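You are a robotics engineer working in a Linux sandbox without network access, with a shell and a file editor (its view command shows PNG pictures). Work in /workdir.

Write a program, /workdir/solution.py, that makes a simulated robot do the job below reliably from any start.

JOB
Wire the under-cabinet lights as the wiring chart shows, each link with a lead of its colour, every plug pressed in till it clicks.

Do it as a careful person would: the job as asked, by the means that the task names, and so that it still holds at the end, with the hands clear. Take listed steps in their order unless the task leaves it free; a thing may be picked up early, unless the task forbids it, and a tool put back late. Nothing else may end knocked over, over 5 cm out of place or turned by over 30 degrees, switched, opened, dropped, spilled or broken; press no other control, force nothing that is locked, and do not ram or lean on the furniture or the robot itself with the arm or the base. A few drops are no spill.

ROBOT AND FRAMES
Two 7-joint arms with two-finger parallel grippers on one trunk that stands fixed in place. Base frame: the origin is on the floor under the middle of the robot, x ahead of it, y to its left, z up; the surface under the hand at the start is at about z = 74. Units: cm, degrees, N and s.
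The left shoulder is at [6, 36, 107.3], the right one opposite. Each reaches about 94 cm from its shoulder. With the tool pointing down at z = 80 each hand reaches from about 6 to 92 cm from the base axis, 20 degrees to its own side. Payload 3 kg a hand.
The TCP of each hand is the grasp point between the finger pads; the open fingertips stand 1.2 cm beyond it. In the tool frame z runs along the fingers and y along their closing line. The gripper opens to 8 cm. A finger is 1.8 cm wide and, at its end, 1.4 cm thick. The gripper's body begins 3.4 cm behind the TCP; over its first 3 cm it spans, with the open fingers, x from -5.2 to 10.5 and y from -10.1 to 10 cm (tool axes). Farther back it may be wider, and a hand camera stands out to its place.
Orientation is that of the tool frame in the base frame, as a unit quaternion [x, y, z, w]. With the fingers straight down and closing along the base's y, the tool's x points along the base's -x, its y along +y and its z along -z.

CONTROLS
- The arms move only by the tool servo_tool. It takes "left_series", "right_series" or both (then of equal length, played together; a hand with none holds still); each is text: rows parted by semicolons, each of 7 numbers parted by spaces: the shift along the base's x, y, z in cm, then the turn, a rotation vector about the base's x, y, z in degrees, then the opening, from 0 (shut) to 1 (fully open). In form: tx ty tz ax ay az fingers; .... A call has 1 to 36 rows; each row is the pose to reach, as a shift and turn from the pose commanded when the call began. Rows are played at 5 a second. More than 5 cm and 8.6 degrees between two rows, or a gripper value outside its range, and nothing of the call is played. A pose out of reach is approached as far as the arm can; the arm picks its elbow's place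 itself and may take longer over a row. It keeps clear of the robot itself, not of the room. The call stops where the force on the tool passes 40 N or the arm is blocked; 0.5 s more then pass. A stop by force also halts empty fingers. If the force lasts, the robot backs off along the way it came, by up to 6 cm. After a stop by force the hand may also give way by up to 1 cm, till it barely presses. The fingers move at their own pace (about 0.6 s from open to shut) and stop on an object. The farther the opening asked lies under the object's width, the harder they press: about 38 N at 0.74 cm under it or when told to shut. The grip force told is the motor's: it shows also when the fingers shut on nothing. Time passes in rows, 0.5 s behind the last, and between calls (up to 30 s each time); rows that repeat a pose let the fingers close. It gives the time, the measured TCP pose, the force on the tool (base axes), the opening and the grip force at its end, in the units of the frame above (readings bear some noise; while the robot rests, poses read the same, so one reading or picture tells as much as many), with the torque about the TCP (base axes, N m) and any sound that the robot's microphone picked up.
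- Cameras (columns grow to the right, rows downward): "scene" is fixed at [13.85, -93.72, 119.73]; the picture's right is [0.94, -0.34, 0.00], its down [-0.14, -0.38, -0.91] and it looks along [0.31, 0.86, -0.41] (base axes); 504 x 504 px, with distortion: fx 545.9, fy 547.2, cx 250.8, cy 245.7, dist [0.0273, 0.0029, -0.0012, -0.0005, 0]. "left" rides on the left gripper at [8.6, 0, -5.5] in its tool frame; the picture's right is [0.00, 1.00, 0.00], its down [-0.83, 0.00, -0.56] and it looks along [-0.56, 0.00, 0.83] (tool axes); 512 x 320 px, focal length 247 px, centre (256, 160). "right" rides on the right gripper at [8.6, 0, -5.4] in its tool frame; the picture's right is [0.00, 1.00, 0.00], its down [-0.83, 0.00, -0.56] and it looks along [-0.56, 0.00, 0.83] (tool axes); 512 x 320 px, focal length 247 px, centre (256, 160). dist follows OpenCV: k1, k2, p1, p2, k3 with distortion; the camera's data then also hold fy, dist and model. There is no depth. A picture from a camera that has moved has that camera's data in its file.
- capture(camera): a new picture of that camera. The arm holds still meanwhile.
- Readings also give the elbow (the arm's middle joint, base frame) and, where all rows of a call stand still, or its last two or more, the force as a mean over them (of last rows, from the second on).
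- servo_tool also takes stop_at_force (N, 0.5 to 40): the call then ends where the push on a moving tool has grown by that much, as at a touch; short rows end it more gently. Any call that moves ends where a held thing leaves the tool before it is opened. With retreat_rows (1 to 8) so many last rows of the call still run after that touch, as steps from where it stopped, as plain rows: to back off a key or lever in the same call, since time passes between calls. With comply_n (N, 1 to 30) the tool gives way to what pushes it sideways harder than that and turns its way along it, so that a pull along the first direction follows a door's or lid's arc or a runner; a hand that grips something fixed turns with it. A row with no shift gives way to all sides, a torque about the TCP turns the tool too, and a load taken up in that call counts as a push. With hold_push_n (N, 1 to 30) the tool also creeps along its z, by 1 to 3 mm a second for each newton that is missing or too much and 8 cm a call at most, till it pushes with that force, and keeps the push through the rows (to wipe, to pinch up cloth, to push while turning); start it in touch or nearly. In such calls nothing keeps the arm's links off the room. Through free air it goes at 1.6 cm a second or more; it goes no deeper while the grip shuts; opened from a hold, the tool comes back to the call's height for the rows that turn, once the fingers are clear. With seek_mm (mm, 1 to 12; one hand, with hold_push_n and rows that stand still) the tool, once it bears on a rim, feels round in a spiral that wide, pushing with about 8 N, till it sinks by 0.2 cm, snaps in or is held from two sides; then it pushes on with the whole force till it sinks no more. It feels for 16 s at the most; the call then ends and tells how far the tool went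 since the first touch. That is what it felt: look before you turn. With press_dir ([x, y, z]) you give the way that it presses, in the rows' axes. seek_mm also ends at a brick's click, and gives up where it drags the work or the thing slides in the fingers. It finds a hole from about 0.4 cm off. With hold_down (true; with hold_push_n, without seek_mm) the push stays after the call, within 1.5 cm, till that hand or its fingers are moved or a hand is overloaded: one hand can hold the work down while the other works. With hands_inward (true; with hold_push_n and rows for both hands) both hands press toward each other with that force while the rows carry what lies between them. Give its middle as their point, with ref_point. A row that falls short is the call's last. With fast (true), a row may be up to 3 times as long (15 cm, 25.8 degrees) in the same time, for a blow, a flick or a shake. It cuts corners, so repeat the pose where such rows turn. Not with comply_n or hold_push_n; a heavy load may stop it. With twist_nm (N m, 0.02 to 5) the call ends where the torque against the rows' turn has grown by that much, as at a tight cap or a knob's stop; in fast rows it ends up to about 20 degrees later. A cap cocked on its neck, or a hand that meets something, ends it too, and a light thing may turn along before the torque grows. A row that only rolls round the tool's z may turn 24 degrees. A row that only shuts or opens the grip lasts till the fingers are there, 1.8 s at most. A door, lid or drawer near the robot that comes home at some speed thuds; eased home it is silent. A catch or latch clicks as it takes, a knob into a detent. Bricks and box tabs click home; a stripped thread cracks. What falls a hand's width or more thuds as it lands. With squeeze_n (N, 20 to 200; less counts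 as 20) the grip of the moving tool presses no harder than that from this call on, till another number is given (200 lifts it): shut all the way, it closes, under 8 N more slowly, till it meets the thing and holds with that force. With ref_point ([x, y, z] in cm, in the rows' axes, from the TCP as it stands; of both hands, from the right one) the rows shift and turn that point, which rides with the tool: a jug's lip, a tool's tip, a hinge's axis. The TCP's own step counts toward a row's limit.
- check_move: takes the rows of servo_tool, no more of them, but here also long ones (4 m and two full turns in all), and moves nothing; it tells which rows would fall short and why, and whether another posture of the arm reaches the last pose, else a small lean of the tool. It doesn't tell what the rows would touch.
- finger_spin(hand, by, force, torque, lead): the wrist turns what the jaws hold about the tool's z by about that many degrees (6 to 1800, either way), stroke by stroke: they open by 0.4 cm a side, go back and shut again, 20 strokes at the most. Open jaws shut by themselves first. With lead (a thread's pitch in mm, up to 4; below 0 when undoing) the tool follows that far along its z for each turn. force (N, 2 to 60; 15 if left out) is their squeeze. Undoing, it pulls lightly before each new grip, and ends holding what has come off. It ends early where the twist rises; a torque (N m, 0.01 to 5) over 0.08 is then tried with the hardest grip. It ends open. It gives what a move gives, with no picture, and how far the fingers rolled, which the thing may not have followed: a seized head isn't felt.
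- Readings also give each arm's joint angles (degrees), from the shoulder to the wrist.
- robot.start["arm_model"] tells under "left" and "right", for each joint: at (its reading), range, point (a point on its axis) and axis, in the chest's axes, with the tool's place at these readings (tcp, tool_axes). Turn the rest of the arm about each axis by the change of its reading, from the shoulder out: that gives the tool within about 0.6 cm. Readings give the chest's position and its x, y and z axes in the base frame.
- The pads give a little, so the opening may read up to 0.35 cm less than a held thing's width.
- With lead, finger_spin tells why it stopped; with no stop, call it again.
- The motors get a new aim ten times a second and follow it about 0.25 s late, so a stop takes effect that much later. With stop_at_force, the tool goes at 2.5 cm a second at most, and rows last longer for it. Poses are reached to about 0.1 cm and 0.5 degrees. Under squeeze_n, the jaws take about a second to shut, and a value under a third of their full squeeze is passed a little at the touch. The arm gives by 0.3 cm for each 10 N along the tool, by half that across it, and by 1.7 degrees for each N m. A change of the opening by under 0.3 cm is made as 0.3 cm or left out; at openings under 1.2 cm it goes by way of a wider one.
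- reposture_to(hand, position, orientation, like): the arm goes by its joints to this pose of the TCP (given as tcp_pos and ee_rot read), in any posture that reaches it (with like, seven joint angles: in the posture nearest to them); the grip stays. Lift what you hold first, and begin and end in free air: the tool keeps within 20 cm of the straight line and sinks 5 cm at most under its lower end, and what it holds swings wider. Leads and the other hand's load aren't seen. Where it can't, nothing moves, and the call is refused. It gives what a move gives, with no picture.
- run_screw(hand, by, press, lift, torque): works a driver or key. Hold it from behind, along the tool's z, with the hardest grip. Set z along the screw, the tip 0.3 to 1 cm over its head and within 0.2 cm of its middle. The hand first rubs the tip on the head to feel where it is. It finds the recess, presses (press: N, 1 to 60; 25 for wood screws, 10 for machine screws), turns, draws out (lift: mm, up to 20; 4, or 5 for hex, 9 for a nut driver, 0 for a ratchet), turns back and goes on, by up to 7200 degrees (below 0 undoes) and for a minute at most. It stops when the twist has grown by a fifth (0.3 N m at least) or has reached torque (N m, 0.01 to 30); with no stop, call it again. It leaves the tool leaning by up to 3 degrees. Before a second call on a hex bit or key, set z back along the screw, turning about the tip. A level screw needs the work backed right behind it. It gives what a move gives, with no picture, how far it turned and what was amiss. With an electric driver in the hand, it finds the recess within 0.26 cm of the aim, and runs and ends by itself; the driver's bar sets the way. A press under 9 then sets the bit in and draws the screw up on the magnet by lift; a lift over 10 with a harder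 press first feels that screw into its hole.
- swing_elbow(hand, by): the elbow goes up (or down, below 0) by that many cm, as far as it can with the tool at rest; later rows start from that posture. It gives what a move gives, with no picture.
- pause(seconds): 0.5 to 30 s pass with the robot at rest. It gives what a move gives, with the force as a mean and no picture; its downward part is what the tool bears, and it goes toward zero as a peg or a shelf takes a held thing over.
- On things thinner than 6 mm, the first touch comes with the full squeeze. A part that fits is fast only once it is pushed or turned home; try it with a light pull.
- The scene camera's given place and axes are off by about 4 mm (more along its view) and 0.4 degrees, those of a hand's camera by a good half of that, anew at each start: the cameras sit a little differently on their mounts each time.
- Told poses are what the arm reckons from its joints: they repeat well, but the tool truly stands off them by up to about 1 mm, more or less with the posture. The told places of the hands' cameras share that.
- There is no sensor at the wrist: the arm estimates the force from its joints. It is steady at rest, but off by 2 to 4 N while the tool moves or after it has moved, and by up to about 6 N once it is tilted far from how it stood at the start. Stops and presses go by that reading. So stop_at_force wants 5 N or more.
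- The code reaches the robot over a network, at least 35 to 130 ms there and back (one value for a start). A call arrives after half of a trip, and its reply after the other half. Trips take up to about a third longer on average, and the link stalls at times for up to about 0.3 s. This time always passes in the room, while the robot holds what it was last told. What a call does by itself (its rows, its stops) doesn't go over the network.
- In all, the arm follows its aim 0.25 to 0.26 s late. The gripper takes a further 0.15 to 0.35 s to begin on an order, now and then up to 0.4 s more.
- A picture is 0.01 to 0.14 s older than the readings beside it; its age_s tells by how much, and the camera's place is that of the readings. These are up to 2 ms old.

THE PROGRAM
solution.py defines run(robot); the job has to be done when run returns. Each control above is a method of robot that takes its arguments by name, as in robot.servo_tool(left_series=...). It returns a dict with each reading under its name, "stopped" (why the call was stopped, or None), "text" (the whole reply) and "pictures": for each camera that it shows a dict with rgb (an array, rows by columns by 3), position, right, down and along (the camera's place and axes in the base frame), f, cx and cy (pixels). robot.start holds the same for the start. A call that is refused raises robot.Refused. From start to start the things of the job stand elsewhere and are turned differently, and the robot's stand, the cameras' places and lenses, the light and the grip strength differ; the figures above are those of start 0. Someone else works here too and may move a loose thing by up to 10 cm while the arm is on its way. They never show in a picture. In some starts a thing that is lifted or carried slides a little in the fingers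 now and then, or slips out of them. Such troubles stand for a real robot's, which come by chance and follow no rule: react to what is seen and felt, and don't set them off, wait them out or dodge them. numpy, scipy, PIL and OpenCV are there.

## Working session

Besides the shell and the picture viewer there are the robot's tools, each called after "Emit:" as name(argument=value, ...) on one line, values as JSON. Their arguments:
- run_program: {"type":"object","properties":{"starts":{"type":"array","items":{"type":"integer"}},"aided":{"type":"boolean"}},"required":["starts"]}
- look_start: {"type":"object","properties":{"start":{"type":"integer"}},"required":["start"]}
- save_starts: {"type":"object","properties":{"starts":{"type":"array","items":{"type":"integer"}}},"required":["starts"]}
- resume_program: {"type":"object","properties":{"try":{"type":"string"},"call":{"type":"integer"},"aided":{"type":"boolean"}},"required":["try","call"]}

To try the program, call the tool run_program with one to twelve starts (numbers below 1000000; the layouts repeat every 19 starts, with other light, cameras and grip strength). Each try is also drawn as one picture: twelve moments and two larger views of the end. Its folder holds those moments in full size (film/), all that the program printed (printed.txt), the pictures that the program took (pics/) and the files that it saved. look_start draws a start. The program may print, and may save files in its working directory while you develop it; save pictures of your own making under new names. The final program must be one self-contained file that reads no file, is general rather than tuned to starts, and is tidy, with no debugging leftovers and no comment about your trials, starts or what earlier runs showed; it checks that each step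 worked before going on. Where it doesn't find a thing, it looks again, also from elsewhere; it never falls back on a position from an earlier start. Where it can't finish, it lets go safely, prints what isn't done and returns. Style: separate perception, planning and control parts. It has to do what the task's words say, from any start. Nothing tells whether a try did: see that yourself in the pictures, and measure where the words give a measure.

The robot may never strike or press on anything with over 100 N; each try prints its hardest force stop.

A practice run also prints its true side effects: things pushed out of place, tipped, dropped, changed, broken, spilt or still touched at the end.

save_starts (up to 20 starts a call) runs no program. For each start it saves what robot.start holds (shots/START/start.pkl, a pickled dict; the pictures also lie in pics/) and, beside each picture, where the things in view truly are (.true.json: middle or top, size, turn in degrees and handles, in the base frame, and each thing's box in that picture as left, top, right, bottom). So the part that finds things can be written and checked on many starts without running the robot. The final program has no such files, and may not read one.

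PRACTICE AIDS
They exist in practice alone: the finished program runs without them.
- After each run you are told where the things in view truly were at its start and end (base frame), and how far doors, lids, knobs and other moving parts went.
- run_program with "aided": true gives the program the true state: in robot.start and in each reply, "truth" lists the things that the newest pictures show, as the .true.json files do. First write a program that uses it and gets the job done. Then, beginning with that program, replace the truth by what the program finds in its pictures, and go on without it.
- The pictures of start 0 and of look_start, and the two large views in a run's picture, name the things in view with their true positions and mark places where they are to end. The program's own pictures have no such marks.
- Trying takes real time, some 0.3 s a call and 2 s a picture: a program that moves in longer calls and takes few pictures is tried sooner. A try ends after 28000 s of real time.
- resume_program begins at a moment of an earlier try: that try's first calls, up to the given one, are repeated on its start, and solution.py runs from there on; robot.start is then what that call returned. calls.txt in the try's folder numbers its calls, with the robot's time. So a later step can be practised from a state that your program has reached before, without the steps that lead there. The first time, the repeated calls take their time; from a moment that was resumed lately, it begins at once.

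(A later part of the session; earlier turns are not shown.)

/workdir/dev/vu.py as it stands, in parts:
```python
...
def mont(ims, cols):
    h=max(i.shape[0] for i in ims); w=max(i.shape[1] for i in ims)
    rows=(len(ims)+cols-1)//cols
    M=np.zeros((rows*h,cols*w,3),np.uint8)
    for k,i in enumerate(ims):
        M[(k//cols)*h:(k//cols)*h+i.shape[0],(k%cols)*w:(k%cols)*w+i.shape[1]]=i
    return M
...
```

```bash
cd /workdir; ls; ls dev tmp runs; cat dev/base0.py; cat dev/vu.py; cat tmp/tri.py; cat solution.py
```

```text
dev
pics
runs
shots
solution.py
start0
tmp
dev:
base0.py
vu.py

runs:
002_start0
003_start0
004_start0
005_start0
006_start0
007_start0
007_start1
007_start2
007_start3
007_start4
007_start5
007_start6
007_start7
007_start8
007_start9

tmp:
hc0.png
hc1.png
hc2.png
m.py
m2.py
sc0.png
sc1.png
sc2.png
sc3.png
tri.py
v.png
v1.png
import numpy as np, pickle, time
from scipy.spatial.transform import Rotation as Rot
DOWN=np.array([[-1,0,0],[0,1,0],[0,0,-1.]])
def Rz(d): return Rot.from_euler('z',d,degrees=True).as_matrix()
def Ry(d): return Rot.from_euler('y',d,degrees=True).as_matrix()
def Rx(d): return Rot.from_euler('x',d,degrees=True).as_matrix()
class B:
    def __init__(s,robot):
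        s.r=robot; s.st=dict(robot.start); s.log=[]; s.open={h:min(1,s.st[h+'_gripper_width']/8) for h in('left','right')}
    def upd(s,o):
        s.st.update({k:v for k,v in o.items()}); return o
    def pose(s,h):
        return np.array(s.st[h+'_tcp_pos'],float),Rot.from_quat(s.st[h+'_ee_rot']).as_matrix()
    def rows(s,h,p,R,op,n=None,step=4.0,ang=7.5):
        p0,R0=s.pose(h); d=np.array(p)-p0; rv=Rot.from_matrix(R@R0.T).as_rotvec(degrees=True)
        if n is None: n=int(max(1,np.ceil(np.linalg.norm(d)/step),np.ceil(np.linalg.norm(rv)/ang)))
        return n,';'.join(' '.join('%.3f'%v for v in [*(d*k/n),*(rv*k/n),op]) for k in range(1,n+1))
    def move(s,tg,step=4.0,ang=7.5,**kw):
        n=max(s.rows(h,*t[:2],1,None,step,ang)[0] for h,t in tg.items()); a={}
        for h,t in tg.items():
            if len(t)>2: s.open[h]=t[2]
            a[h+'_series']=s.rows(h,t[0],t[1],s.open[h],n)[1]
        t0=time.time(); o=s.upd(s.r.servo_tool(**a,**kw))
        print('move',n,'rows', 'stopped',o['stopped'],'t',o['time_s'],'pics',list(o.get('pictures',{})))
        for h,t in tg.items():
            p,R=s.pose(h); print('   ',h,p,'err',np.round(p-t[0],2),round(np.degrees(Rot.from_matrix(R@t[1].T).magnitude()),2),'F',o.get(h+'_contact_force'),'w',o.get(h+'_gripper_width'),'q',o.get(h+'_joint angles'))
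        return o
    def cap(s,c,tag=''):
        o=s.upd(s.r.capture(camera=c)); s.log.append((tag,c,o['pictures'][c],{k:v for k,v in s.st.items() if k!='pictures'})); return o['pictures'][c]
    def save(s): pickle.dump(s.log,open('log.pkl','wb'))
def frame(z,x):
    z=np.array(z,float);z/=np.linalg.norm(z);x=np.array(x,float);x=x-z*(x@z);x/=np.linalg.norm(x);return np.c_[x,np.cross(z,x),z]
def repost(b,h,p,R,like=None):
    kw={} if like is None else {'like':list(like)}
    try:
        o=b.upd(b.r.reposture_to(hand=h,position=[float(v) for v in p],orientation=[float(v) for v in Rot.from_matrix(R).as_quat()],**kw))
        print('repost',h,o['stopped'],o[h+'_tcp_pos'],o[h+'_joint angles'],o['time_s'])
        return True
    except b.r.Refused as e:
        print('refused',e); return False
def pickR(a,theta):
    a=np.array([a[0],a[1],0.]);a/=np.linalg.norm(a);t=np.radians(theta)
    return frame(a*np.sin(t)-np.array([0,0,1])*np.cos(t),a)
def insR(yaw,phi):
    return Rz(yaw)@Ry(-phi)@DOWN
def tr(o,name=None):
    for t in o.get('truth',[]):
        if name is None or name in t['name']: print('   T',{k:v for k,v in t.items() if k not in('size',)})
def roll(b,h,deg,shift=(0,0,0)):
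    p,R0=b.pose(h); n=int(np.ceil(abs(deg)/8)); rv=R0[:,2]*deg; s=np.array(shift,float)
    o=b.upd(b.r.servo_tool(**{h+'_series':';'.join('%f %f %f %f %f %f %f'%(*(s*k/n),*(rv*k/n),b.open[h]) for k in range(1,n+1))}))
    print('roll',o['stopped'],o[h+'_joint angles']); return o
def still(b,h,n=3,**kw):
    o=b.upd(b.r.servo_tool(**{h+'_series':';'.join(['0 0 0 0 0 0 %f'%b.open[h]]*n)},**kw)); return o
def brief(o,h):
    print('\n'.join(l for l in o['text'].split('\n') if not l.startswith(('left' if h=='right' else 'right','chest'))))
import pickle, numpy as np, cv2, sys
def mont(ims, cols):
    h=max(i.shape[0] for i in ims); w=max(i.shape[1] for i in ims)
    rows=(len(ims)+cols-1)//cols
    M=np.zeros((rows*h,cols*w,3),np.uint8)
    for k,i in enumerate(ims):
        M[(k//cols)*h:(k//cols)*h+i.shape[0],(k%cols)*w:(k%cols)*w+i.shape[1]]=i
    return M
def show(L,idx,out,cols=3,flip=True,sc=1):
    ims=[]
    for k in idx:
        im=L[k][2]['rgb'][:,:,::-1]
        if flip and L[k][1]!='scene': im=im[::-1,::-1]
        im=cv2.resize(np.ascontiguousarray(im),None,fx=sc,fy=sc,interpolation=cv2.INTER_CUBIC)
        cv2.putText(im,f'{k} {L[k][1][0]} {L[k][0]}',(5,18),0,0.55,(0,255,255),2)
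        ims.append(im)
    cv2.imwrite(out,mont(ims,cols))
if __name__=='__main__':
    L=pickle.load(open(sys.argv[1]+'/log.pkl','rb'))
    idx=eval(sys.argv[2]) if len(sys.argv)>2 else range(len(L))
    idx=[i for i in idx if i<len(L)]
    show(L,idx,'tmp/v.png',int(sys.argv[3]) if len(sys.argv)>3 else 3,sc=float(sys.argv[4]) if len(sys.argv)>4 else 1)
    print(len(L))
import pickle,numpy as np,cv2
L=pickle.load(open('runs/002_start0/log.pkl','rb'))
S={'drv':{0:(309,127),2:(300,117),4:(311,139),6:(156,116),8:(132,141),10:(35,116)},
'dimI':{0:(364,127),2:(384,118),4:(416,143),6:(242,117),8:(240,145),10:(124,117),12:(93,145)},
'dimO':{0:(416,128),2:(462,118),6:(319,117),8:(337,145),10:(202,117),12:(191,145)},
'hubI':{0:(483,128),6:(412,116),8:(454,144),10:(295,116),12:(307,146),1:(84,127),14:(141,100)},
'hub1':{6:(461,116),10:(344,116),12:(369,146),1:(117,127),14:(186,100),7:(14,115)},
'hub2':{10:(393,116),12:(431,146),1:(150,127),14:(230,100),7:(63,115),9:(16,144)},
'hub3':{10:(443,116),12:(493,146),1:(183,127),14:(275,101),7:(112,115),9:(77,144)},
'nook':{1:(250,128),3:(98,117),5:(59,148),7:(213,118),9:(203,148),11:(74,117),13:(29,148),14:(363,103)},
'corn':{1:(359,128),3:(258,117),5:(260,148),7:(373,118),9:(404,148),11:(235,117),13:(230,148)},
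'sink':{0:(456,72),10:(280,26),12:(282,78),1:(85,71)},
'rngI':{1:(189,71),3:(5,26),12:(441,78),14:(275,28)},
'rngO':{3:(301,25),5:(301,75),9:(418,73),11:(278,24),13:(279,75)},
'cornerFL':{0:(213,161),2:(165,163),4:(129,214)},
'cornerFR':{1:(435,159),3:(370,161),5:(417,214),7:(476,161),11:(349,160),13:(389,213)},
'railTL':{0:(213,36),4:(164,40),8:(39,42)},
'railTR':{1:(432,34),9:(481,36),13:(351,38)},
'screwFL':{0:(221,152),2:(177,151),4:(147,195)},
'screwBR':{3:(359,10),11:(337,8),13:(335,75)},
}
def ray(p,u,v):
    d=p['along']+p['right']*(u-p['cx'])/p['f']+p['down']*(v-p['cy'])/p['f']; return p['position'],d/np.linalg.norm(d)
def proj(p,X):
    d=X-p['position']; z=d@p['along']; return np.array([p['cx']+p['f']*(d@p['right'])/z,p['cy']+p['f']*(d@p['down'])/z])
def tri(obs):
    A=np.zeros((3,3));b=np.zeros(3)
    for o,d in obs:
        M=np.eye(3)-np.outer(d,d);A+=M;b+=M@o
    return np.linalg.solve(A,b)
if __name__=='__main__':
  for n,o in S.items():
    out=[]
    for side in ('left','right',None):
        ob={k:(511-u+.5,319-v+.5) for k,(u,v) in o.items() if side is None or L[k][1]==side}
        if len(ob)<2: out.append('      -       '); continue
        X=tri([ray(L[k][2],*uv) for k,uv in ob.items()])
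        out.append(str(np.round(X,2))+' %.1f'%np.sqrt(np.mean([np.sum((proj(L[k][2],X)-uv)**2) for k,uv in ob.items()])))
    print(n,*out)
import numpy as np, pickle, time
from scipy.spatial.transform import Rotation as Rot
DOWN=np.array([[-1,0,0],[0,1,0],[0,0,-1.]])
def Rz(d): return Rot.from_euler('z',d,degrees=True).as_matrix()
def Ry(d): return Rot.from_euler('y',d,degrees=True).as_matrix()
def Rx(d): return Rot.from_euler('x',d,degrees=True).as_matrix()
class B:
    def __init__(s,robot):
        s.r=robot; s.st=dict(robot.start); s.log=[]; s.open={h:min(1,s.st[h+'_gripper_width']/8) for h in('left','right')}
    def upd(s,o):
        s.st.update({k:v for k,v in o.items()}); return o
    def pose(s,h):
        return np.array(s.st[h+'_tcp_pos'],float),Rot.from_quat(s.st[h+'_ee_rot']).as_matrix()
    def rows(s,h,p,R,op,n=None,step=4.0,ang=7.5):
        p0,R0=s.pose(h); d=np.array(p)-p0; rv=Rot.from_matrix(R@R0.T).as_rotvec(degrees=True)
        if n is None: n=int(max(1,np.ceil(np.linalg.norm(d)/step),np.ceil(np.linalg.norm(rv)/ang)))
        return n,';'.join(' '.join('%.3f'%v for v in [*(d*k/n),*(rv*k/n),op]) for k in range(1,n+1))
    def move(s,tg,step=4.0,ang=7.5,**kw):
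        n=max(s.rows(h,*t[:2],1,None,step,ang)[0] for h,t in tg.items()); a={}
        for h,t in tg.items():
            if len(t)>2: s.open[h]=t[2]
            a[h+'_series']=s.rows(h,t[0],t[1],s.open[h],n)[1]
        t0=time.time(); o=s.upd(s.r.servo_tool(**a,**kw))
        print('move',n,'rows', 'stopped',o['stopped'],'t',o['time_s'],'pics',list(o.get('pictures',{})))
        for h,t in tg.items():
            p,R=s.pose(h); print('   ',h,p,'err',np.round(p-t[0],2),round(np.degrees(Rot.from_matrix(R@t[1].T).magnitude()),2),'F',o.get(h+'_contact_force'),'w',o.get(h+'_gripper_width'),'q',o.get(h+'_joint angles'))
        return o
    def cap(s,c,tag=''):
        o=s.upd(s.r.capture(camera=c)); s.log.append((tag,c,o['pictures'][c],{k:v for k,v in s.st.items() if k!='pictures'})); return o['pictures'][c]
    def save(s): pickle.dump(s.log,open('log.pkl','wb'))
def frame(z,x):
    z=np.array(z,float);z/=np.linalg.norm(z);x=np.array(x,float);x=x-z*(x@z);x/=np.linalg.norm(x);return np.c_[x,np.cross(z,x),z]
def repost(b,h,p,R,like=None):
    kw={} if like is None else {'like':list(like)}
    try:
        o=b.upd(b.r.reposture_to(hand=h,position=[float(v) for v in p],orientation=[float(v) for v in Rot.from_matrix(R).as_quat()],**kw))
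        print('repost',h,o['stopped'],o[h+'_tcp_pos'],o[h+'_joint angles'],o['time_s'])
        return True
    except b.r.Refused as e:
        print('refused',e); return False
def pickR(a,theta):
    a=np.array([a[0],a[1],0.]);a/=np.linalg.norm(a);t=np.radians(theta)
    return frame(a*np.sin(t)-np.array([0,0,1])*np.cos(t),a)
def insR(yaw,phi):
    return Rz(yaw)@Ry(-phi)@DOWN
def tr(o,name=None):
    for t in o.get('truth',[]):
        if name is None or name in t['name']: print('   T',{k:v for k,v in t.items() if k not in('size',)})
def roll(b,h,deg,shift=(0,0,0)):
    p,R0=b.pose(h); n=int(np.ceil(abs(deg)/8)); rv=R0[:,2]*deg; s=np.array(shift,float)
    o=b.upd(b.r.servo_tool(**{h+'_series':';'.join('%f %f %f %f %f %f %f'%(*(s*k/n),*(rv*k/n),b.open[h]) for k in range(1,n+1))}))
    print('roll',o['stopped'],o[h+'_joint angles']); return o
def still(b,h,n=3,**kw):
    o=b.upd(b.r.servo_tool(**{h+'_series':';'.join(['0 0 0 0 0 0 %f'%b.open[h]]*n)},**kw)); return o
def brief(o,h):
    print('\n'.join(l for l in o['text'].split('\n') if not l.startswith(('left' if h=='right' else 'right','chest'))))
def run(robot):
    b=B(robot)
    R=Ry(25)@DOWN
    b.move({'left':([50,22,106],R),'right':([50,-22,106],R)})
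    b.cap('left','high');b.cap('right','high')
    R=Ry(34)@DOWN
    b.move({'left':([40,26,99],R),'right':([40,-26,99],R)})
    b.cap('left','mid');b.cap('right','mid')
    b.move({'left':([42,45,108],DOWN),'right':([42,-4,104],Ry(-15)@DOWN)})
    b.cap('right','chart')
    b.move({'right':([42,-4,99],R)})
    b.cap('right','mid')
    b.save()
```

View /workdir/start0/pics/000_scene.png

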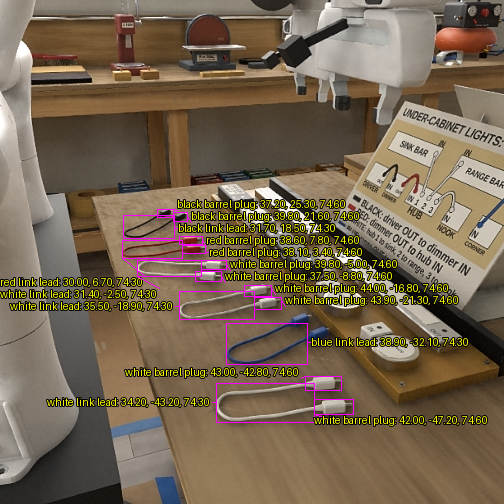

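```bash
cd /workdir; python dev/vu.py runs/007_start1 "range(6)" 3 1
```

```text
6
```

View /workdir/tmp/v.png

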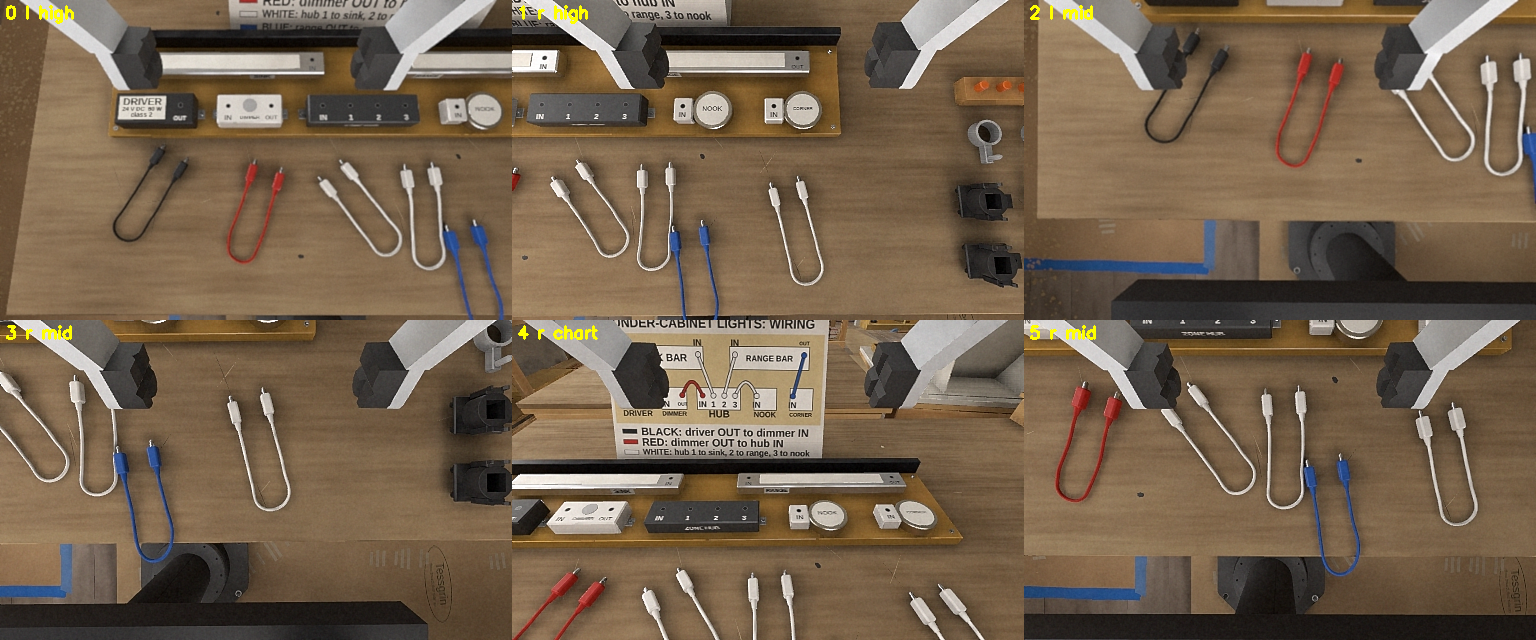

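```bash
cd /workdir; cat > tmp/sv.py <<'E'
import pickle,sys,cv2,numpy as np
sys.path.insert(0,'dev')
from vu import mont
ims=[]
for s in eval(sys.argv[1]):
    L=pickle.load(open(f'runs/007_start{s}/log.pkl','rb'))
    for k in eval(sys.argv[2]):
        im=np.ascontiguousarray(L[k][2]['rgb'][::-1,::-1,::-1]); cv2.putText(im,f's{s} v{k}',(5,310),0,0.6,(0,255,255),2); ims.append(im)
cv2.imwrite('tmp/v.png',mont(ims,int(sys.argv[3])))
E
python tmp/sv.py "[2,3,4,5,6,7]" "[0,1]" 4
```

```text
(no output)
```

View /workdir/tmp/v.png

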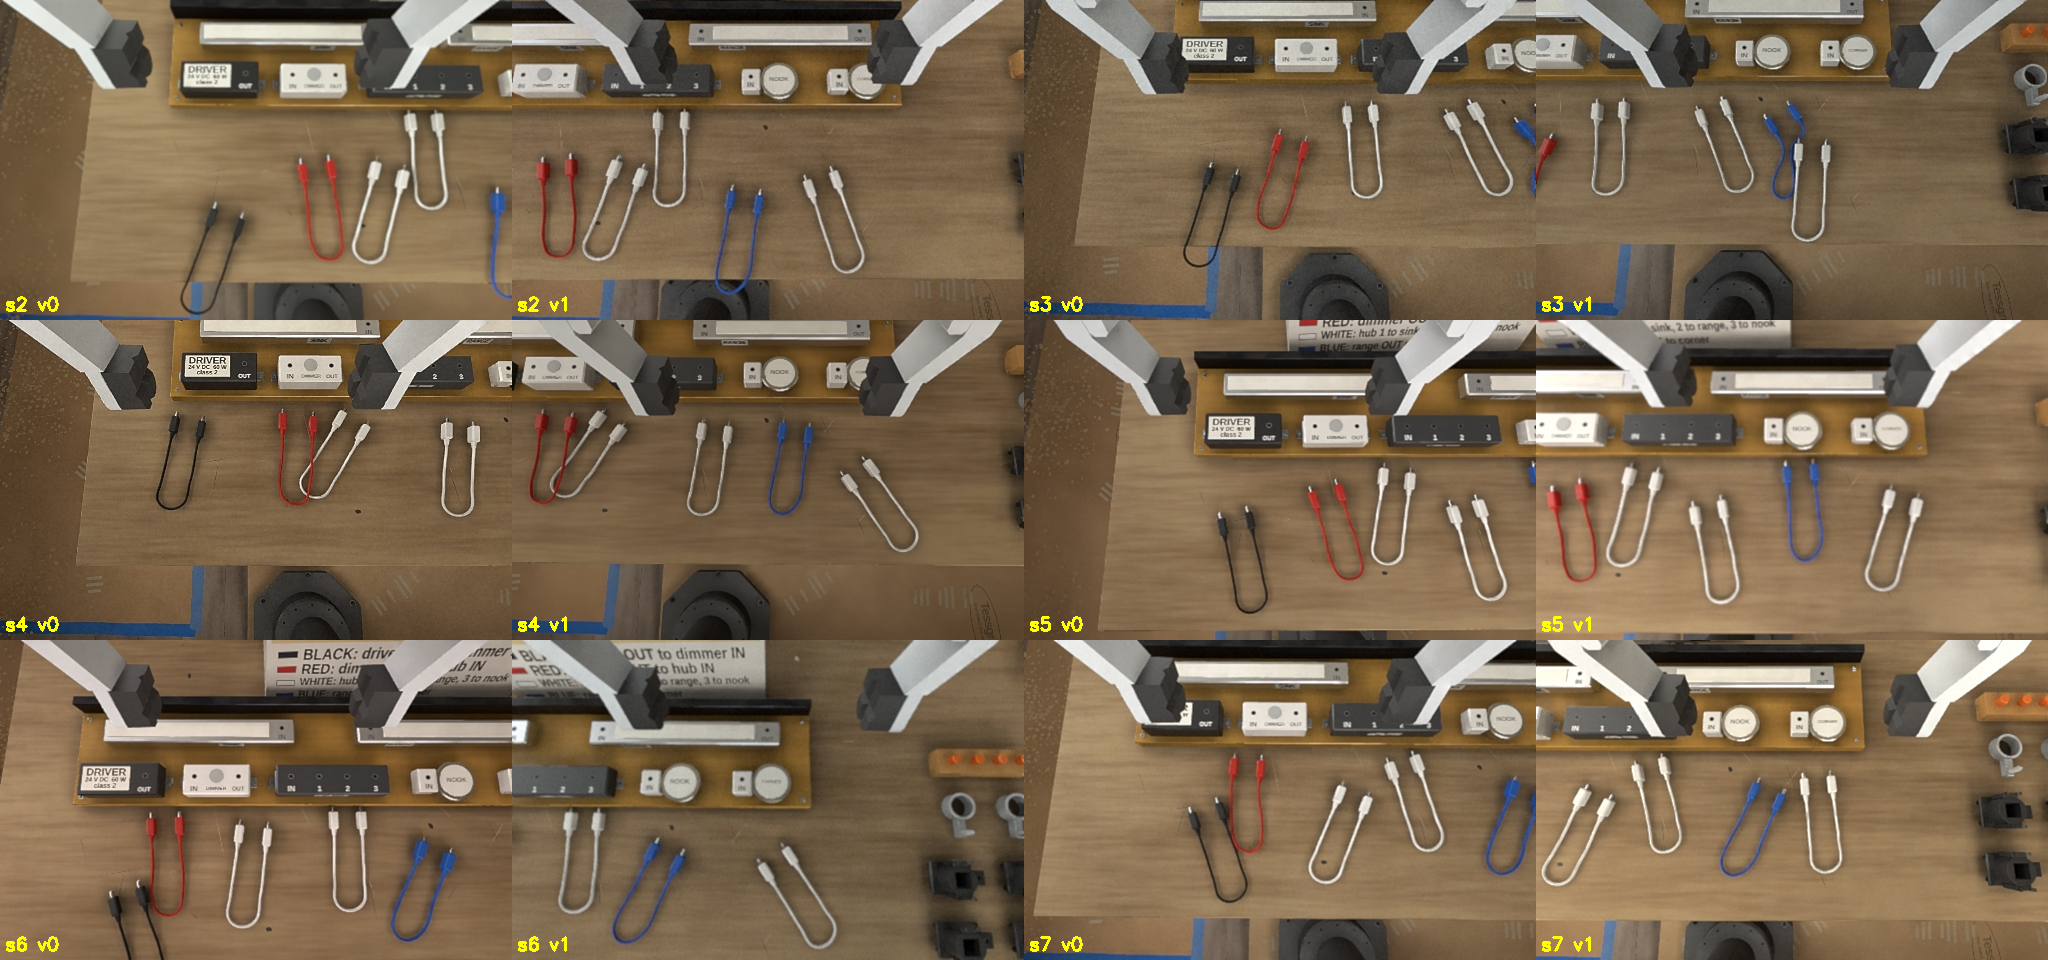

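```bash
cd /workdir; for r in 004 005 006; do python - <<E
import pickle
L=pickle.load(open('runs/${r}_start0/log.pkl','rb'))
print([(i,l[0],l[1][0]) for i,l in enumerate(L)])
E
done; cat shots/0/pics/000_scene.true.json | head -c 1500; ls runs/005_start0; python dev/vu.py runs/005_start0 "range(12)" 4 1
```

```text
[(0, 'pre', 'r'), (1, '', 's'), (2, '', 'l'), (3, 'down', 'r'), (4, 'shut', 'r'), (5, 'up5', 'r'), (6, '', 's'), (7, '', 'l'), (8, 'up14', 'r'), (9, '', 's'), (10, '', 'l')]
[(0, 'rolled', 'r'), (1, '', 'l'), (2, 'above', 'r'), (3, '', 'l'), (4, 'in', 'r'), (5, '', 'l'), (6, 'rel', 'r'), (7, '', 'l'), (8, 'back', 'r'), (9, '', 'l'), (10, '', 's')]
[(0, '', 'l'), (1, '', 'l'), (2, '', 'l'), (3, '', 'l'), (4, '', 'l'), (5, '', 'l'), (6, '', 'l'), (7, '', 'l'), (8, '', 'l'), (9, '', 'l'), (10, '', 'l'), (11, '', 'l'), (12, '', 'l'), (13, '', 'l'), (14, '', 'l'), (15, '', 'l'), (16, '', 'l'), (17, '', 'l')]
{"time_s": 0.0, "things": [{"name": "black link lead", "centre": [31.7, 18.5, 74.3], "corners": [[38.1, 20.3, 74.6], [35.4, 24.0, 74.6], [26.7, 17.2, 74.2], [29.0, 14.4, 74.2]], "top_z": 74.7, "box": [123, 215, 174, 238]}, {"name": "black barrel plug", "centre": [37.2, 25.3, 74.6], "size": [1.3, 1.3, 4.8], "yaw": -54.0, "tilt": 90, "foot_top_z": [74.0, 75.3], "box": [157, 209, 173, 217]}, {"name": "black barrel plug", "centre": [39.8, 21.6, 74.6], "size": [1.3, 1.3, 4.8], "yaw": -54.0, "tilt": 90, "foot_top_z": [74.0, 75.3], "box": [173, 212, 187, 221]}, {"name": "red link lead", "centre": [30.0, 6.7, 74.3], "corners": [[36.5, 8.1, 74.6], [25.7, 8.9, 74.2], [25.0, 5.9, 74.2], [35.9, 3.6, 74.6]], "top_z": 74.7, "box": [122, 240, 182, 258]}, {"name": "red barrel plug", "centre": [38.6, 7.8, 74.6], "size": [1.3, 1.3, 4.8], "yaw": -97.0, "tilt": 90, "foot_top_z":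 [74.0, 75.3], "box": [179, 236, 202, 244]}, {"name": "red barrel plug", "centre": [38.1, 3.4, 74.6], "size": [1.3, 1.3, 4.8], "yaw": -97.0, "tilt": 90, "foot_top_z": [74.0, 75.3], "box": [182, 245, 205, 253]}, {"name": "white link lead", "centre": [31.4, -2.5, 74.3], "corners": [[37.9, -3.8, 74.6], [28.2, 1.5, 74.2], [26.5, -1.7, 74.2], [35.6, -7.7, 74.6]], "top_z": 74.7, "box": [137, 260, 201, 276]}, {"name": "white barrel plug", "centre": [39.8, -5.0, 74.6], "size": [1.3, 1.3, 4.8], "yaw": -121.0, "tilt": 90, "foot_top_z": [74.0, 75.3], "box": [201, 260, 226, 269]}, {"name": "white barrel plug", "centre": [37.5, -8.8, calls.txt
film
film.png
log.pkl
pics
printed.txt
solution.py
11
```

View /workdir/tmp/v.png

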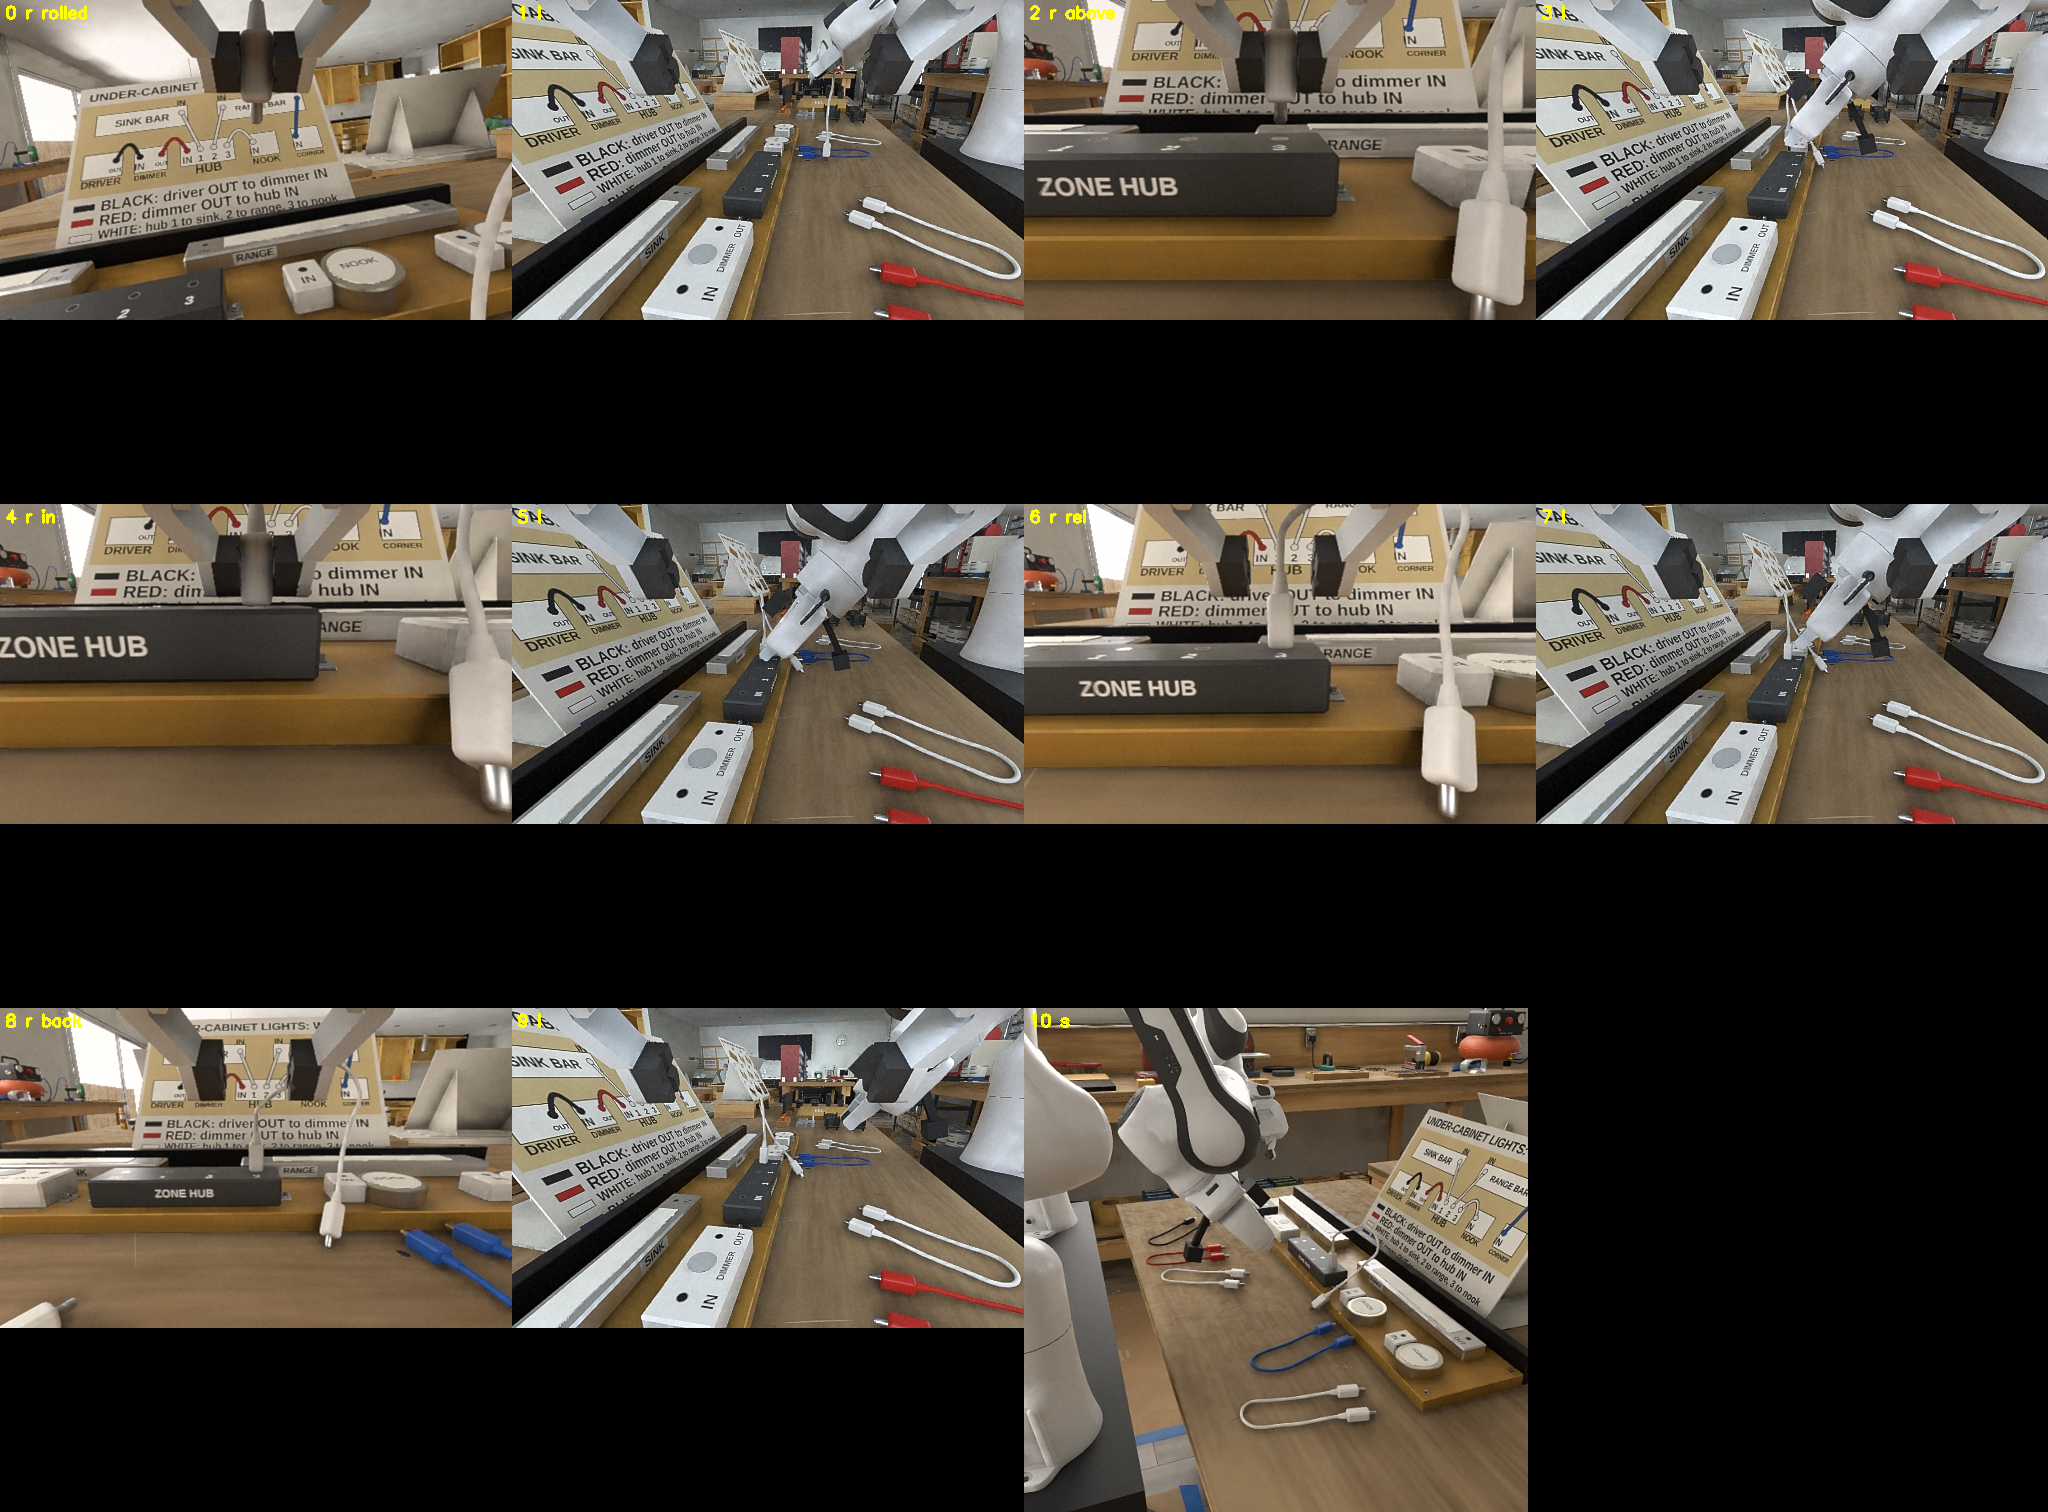

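```bash
cd /workdir; python - <<'E'
import pickle,numpy as np
np.set_printoptions(precision=3,suppress=True,linewidth=150)
s=pickle.load(open('shots/0/start.pkl','rb'))
print([k for k in s])
for h in('left','right'):
    m=s['arm_model'][h]
    print(type(m), m.keys() if isinstance(m,dict) else len(m))
    for k,v in m.items():
        if isinstance(v,list) and isinstance(v[0],dict):
            for j in v: print('  ',j)
        else: print(k,v)
for i in range(19):
    s=pickle.load(open(f'shots/{i}/start.pkl','rb'))
    print(i,s['chest position'],s['left_tcp_pos'],s['right_tcp_pos'],s['left_ee_rot'],s['pictures']['scene']['position'].round(0), round(s['pictures']['left']['f'],1),round(s['pictures']['right']['f'],1), list(s['pictures']['left'].keys()) if i==0 else '')
E
```

```text
['stopped', 'text', 'time_s', 'left_tcp_pos', 'left_ee_rot', 'left_contact_force', 'left_wrist_torque', 'left_gripper_width', 'left_finger_force', 'left_joint angles', 'left_elbow', 'right_tcp_pos', 'right_ee_rot', 'right_contact_force', 'right_wrist_torque', 'right_gripper_width', 'right_finger_force', 'right_joint angles', 'right_elbow', 'chest position', 'chest axes', 'pictures', 'arm_model']
<class 'dict'> dict_keys(['at', 'range', 'point', 'axis', 'slides', 'tcp', 'tool_axes'])
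at [18.0, 20.87, 3.28, 97.78, -1.3, 61.37, 21.64]
range [[-164.0, 164.0], [-99.0, 99.0], [-164.0, 164.0], [6.0, 174.0], [-164.0, 164.0], [-33.0, 179.0], [-209.0, 119.0]]
point [[6.0, 36.0, 0.0], [6.0, 36.0, 0.0], [16.71, 32.52, 29.53], [23.88, 29.69, 26.59], [58.94, 15.94, 15.44], [58.94, 15.94, 15.44], [67.12, 12.68, 4.74]]
axis [[0.0, 0.0, -1.0], [0.3091, 0.951, 0.0], [-0.3388, 0.1101, -0.9344], [0.3594, 0.933, -0.0204], [-0.8156, 0.3247, 0.479], [0.3696, 0.9292, -0.0004], [-0.0001, 0.0005, 1.0]]
slides [False, False, False, False, False, False, False]
tcp [67.12, 12.68, -5.26]
tool_axes [[-1.0, 0.001, -0.0001], [0.001, 1.0, -0.0005], [0.0001, -0.0005, -1.0]]
<class 'dict'> dict_keys(['at', 'range', 'point', 'axis', 'slides', 'tcp', 'tool_axes'])
at [1.85, -17.54, 0.87, 136.77, 0.29, 60.78, 2.51]
range [[-164.0, 164.0], [-99.0, 99.0], [-164.0, 164.0], [6.0, 174.0], [-164.0, 164.0], [-33.0, 179.0], [-209.0, 119.0]]
point [[6.0, -36.0, 0.0], [6.0, -36.0, 0.0], [-3.52, -36.31, 30.13], [4.34, -35.93, 32.62], [41.84, -34.22, 21.07], [41.84, -34.22, 21.07], [50.63, -33.84, 10.37]]
axis [[0.0, 0.0, 1.0], [-0.0323, 0.9995, 0.0], [-0.3013, -0.0097, 0.9535], [-0.0468, 0.9989, -0.0046], [0.8718, 0.0386, -0.4883], [-0.0443, 0.999, -0.0001], [-0.0001, -0.0001, -1.0]]
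slides [False, False, False, False, False, False, False]
tcp [50.63, -33.84, 0.37]
tool_axes [[-1.0, -0.0005, 0.0001], [-0.0005, 1.0, -0.0001], [-0.0001, -0.0001, -1.0]]
0 [-0.01, 0.0, 107.29] [67.13, 12.66, 102.06] [50.61, -33.85, 107.65] [0.001, 1.0, 0.0, 0.0] [ 14. -94. 120.] 246.9 246.9 ['position', 'right', 'down', 'along', 'f', 'cx', 'cy', 'age_s', 'rgb']
1 [-0.0, 0.0, 107.31] [53.05, 36.83, 100.29] [60.6, -20.16, 107.37] [0.0, 1.0, 0.0, 0.0] [ -1. 119. 119.] 246.9 246.9 
2 [0.0, -0.0, 107.3] [49.52, 17.94, 104.99] [52.86, -26.49, 105.73] [0.001, 1.0, 0.001, 0.0] [  8. -78. 118.] 246.9 246.9 
3 [-0.02, -0.01, 107.3] [65.03, 24.23, 106.09] [61.59, -25.55, 102.28] [0.0, 1.0, 0.0, 0.0] [ 21.  83. 111.] 246.9 246.9 
4 [-0.0, 0.0, 107.3] [53.72, 26.13, 111.0] [48.25, -21.86, 103.52] [0.0, 1.0, 0.0, 0.0] [ 20. 115. 115.] 246.9 246.9 
5 [0.01, 0.0, 107.29] [57.74, 19.01, 102.22] [57.0, -26.96, 106.95] [-0.001, 1.0, 0.0, 0.0] [  7. -82. 118.] 246.9 246.9 
6 [0.01, -0.0, 107.28] [48.33, 41.67, 109.27] [40.55, -6.3, 108.46] [0.0, 1.0, 0.0, 0.0] [ 21. -78. 115.] 246.9 246.9 
7 [-0.0, -0.01, 107.3] [61.03, 33.07, 105.38] [56.86, -16.65, 108.09] [0.0, 1.0, 0.0, 0.0] [ 19. -74. 123.] 246.9 246.9 
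8 [0.01, -0.01, 107.29] [44.84, 28.65, 102.5] [65.34, -18.78, 110.23] [0.001, 1.0, 0.0, 0.001] [  6. 122. 125.] 246.9 246.9 
9 [-0.0, -0.01, 107.3] [41.76, 31.61, 103.12] [60.09, -13.29, 102.73] [0.0, 1.0, 0.0, 0.0] [ -4. 119. 129.] 246.9 246.9 
10 [0.02, 0.01, 107.32] [61.91, 22.73, 100.45] [47.53, -21.05, 102.97] [0.0, 1.0, 0.0, 0.0] [ 16. 118. 111.] 246.9 246.9 
11 [-0.02, 0.01, 107.3] [49.01, 35.49, 104.28] [48.32, -4.28, 100.24] [0.0, 1.0, 0.0, 0.0] [  6.  85. 116.] 246.9 246.9 
12 [0.01, 0.01, 107.3] [63.51, 29.15, 103.61] [63.94, -25.41, 104.52] [0.0, 1.0, 0.0, 0.0] [  1.  73. 126.] 246.9 246.9 
13 [0.0, -0.0, 107.3] [49.87, 23.27, 107.59] [64.38, -18.35, 106.47] [0.0, 1.0, 0.0, -0.001] [ 18.  90. 108.] 246.9 246.9 
14 [-0.0, 0.02, 107.31] [52.0, 13.06, 104.72] [42.03, -36.41, 110.36] [0.0, 1.0, 0.0, 0.0] [ 19.  78. 106.] 246.9 246.9 
15 [-0.01, 0.01, 107.31] [47.17, 24.02, 109.55] [60.87, -18.97, 109.38] [0.001, 1.0, 0.001, -0.001] [ 17. -73. 117.] 246.9 246.9 
16 [-0.0, -0.0, 107.3] [60.93, 19.38, 110.45] [61.51, -29.69, 109.58] [0.0, 1.0, 0.0, 0.0] [  15. -120.  141.] 246.9 246.9 
17 [-0.02, -0.0, 107.3] [57.53, 35.01, 104.03] [61.36, -15.79, 102.11] [-0.001, 1.0, 0.0, 0.0] [ 20.  87. 109.] 246.9 246.9 
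18 [-0.01, 0.0, 107.3] [61.08, 30.28, 108.26] [59.68, -22.76, 110.89] [0.001, 1.0, 0.0, 0.0] [ 12.  69. 128.] 246.9 246.9 
```

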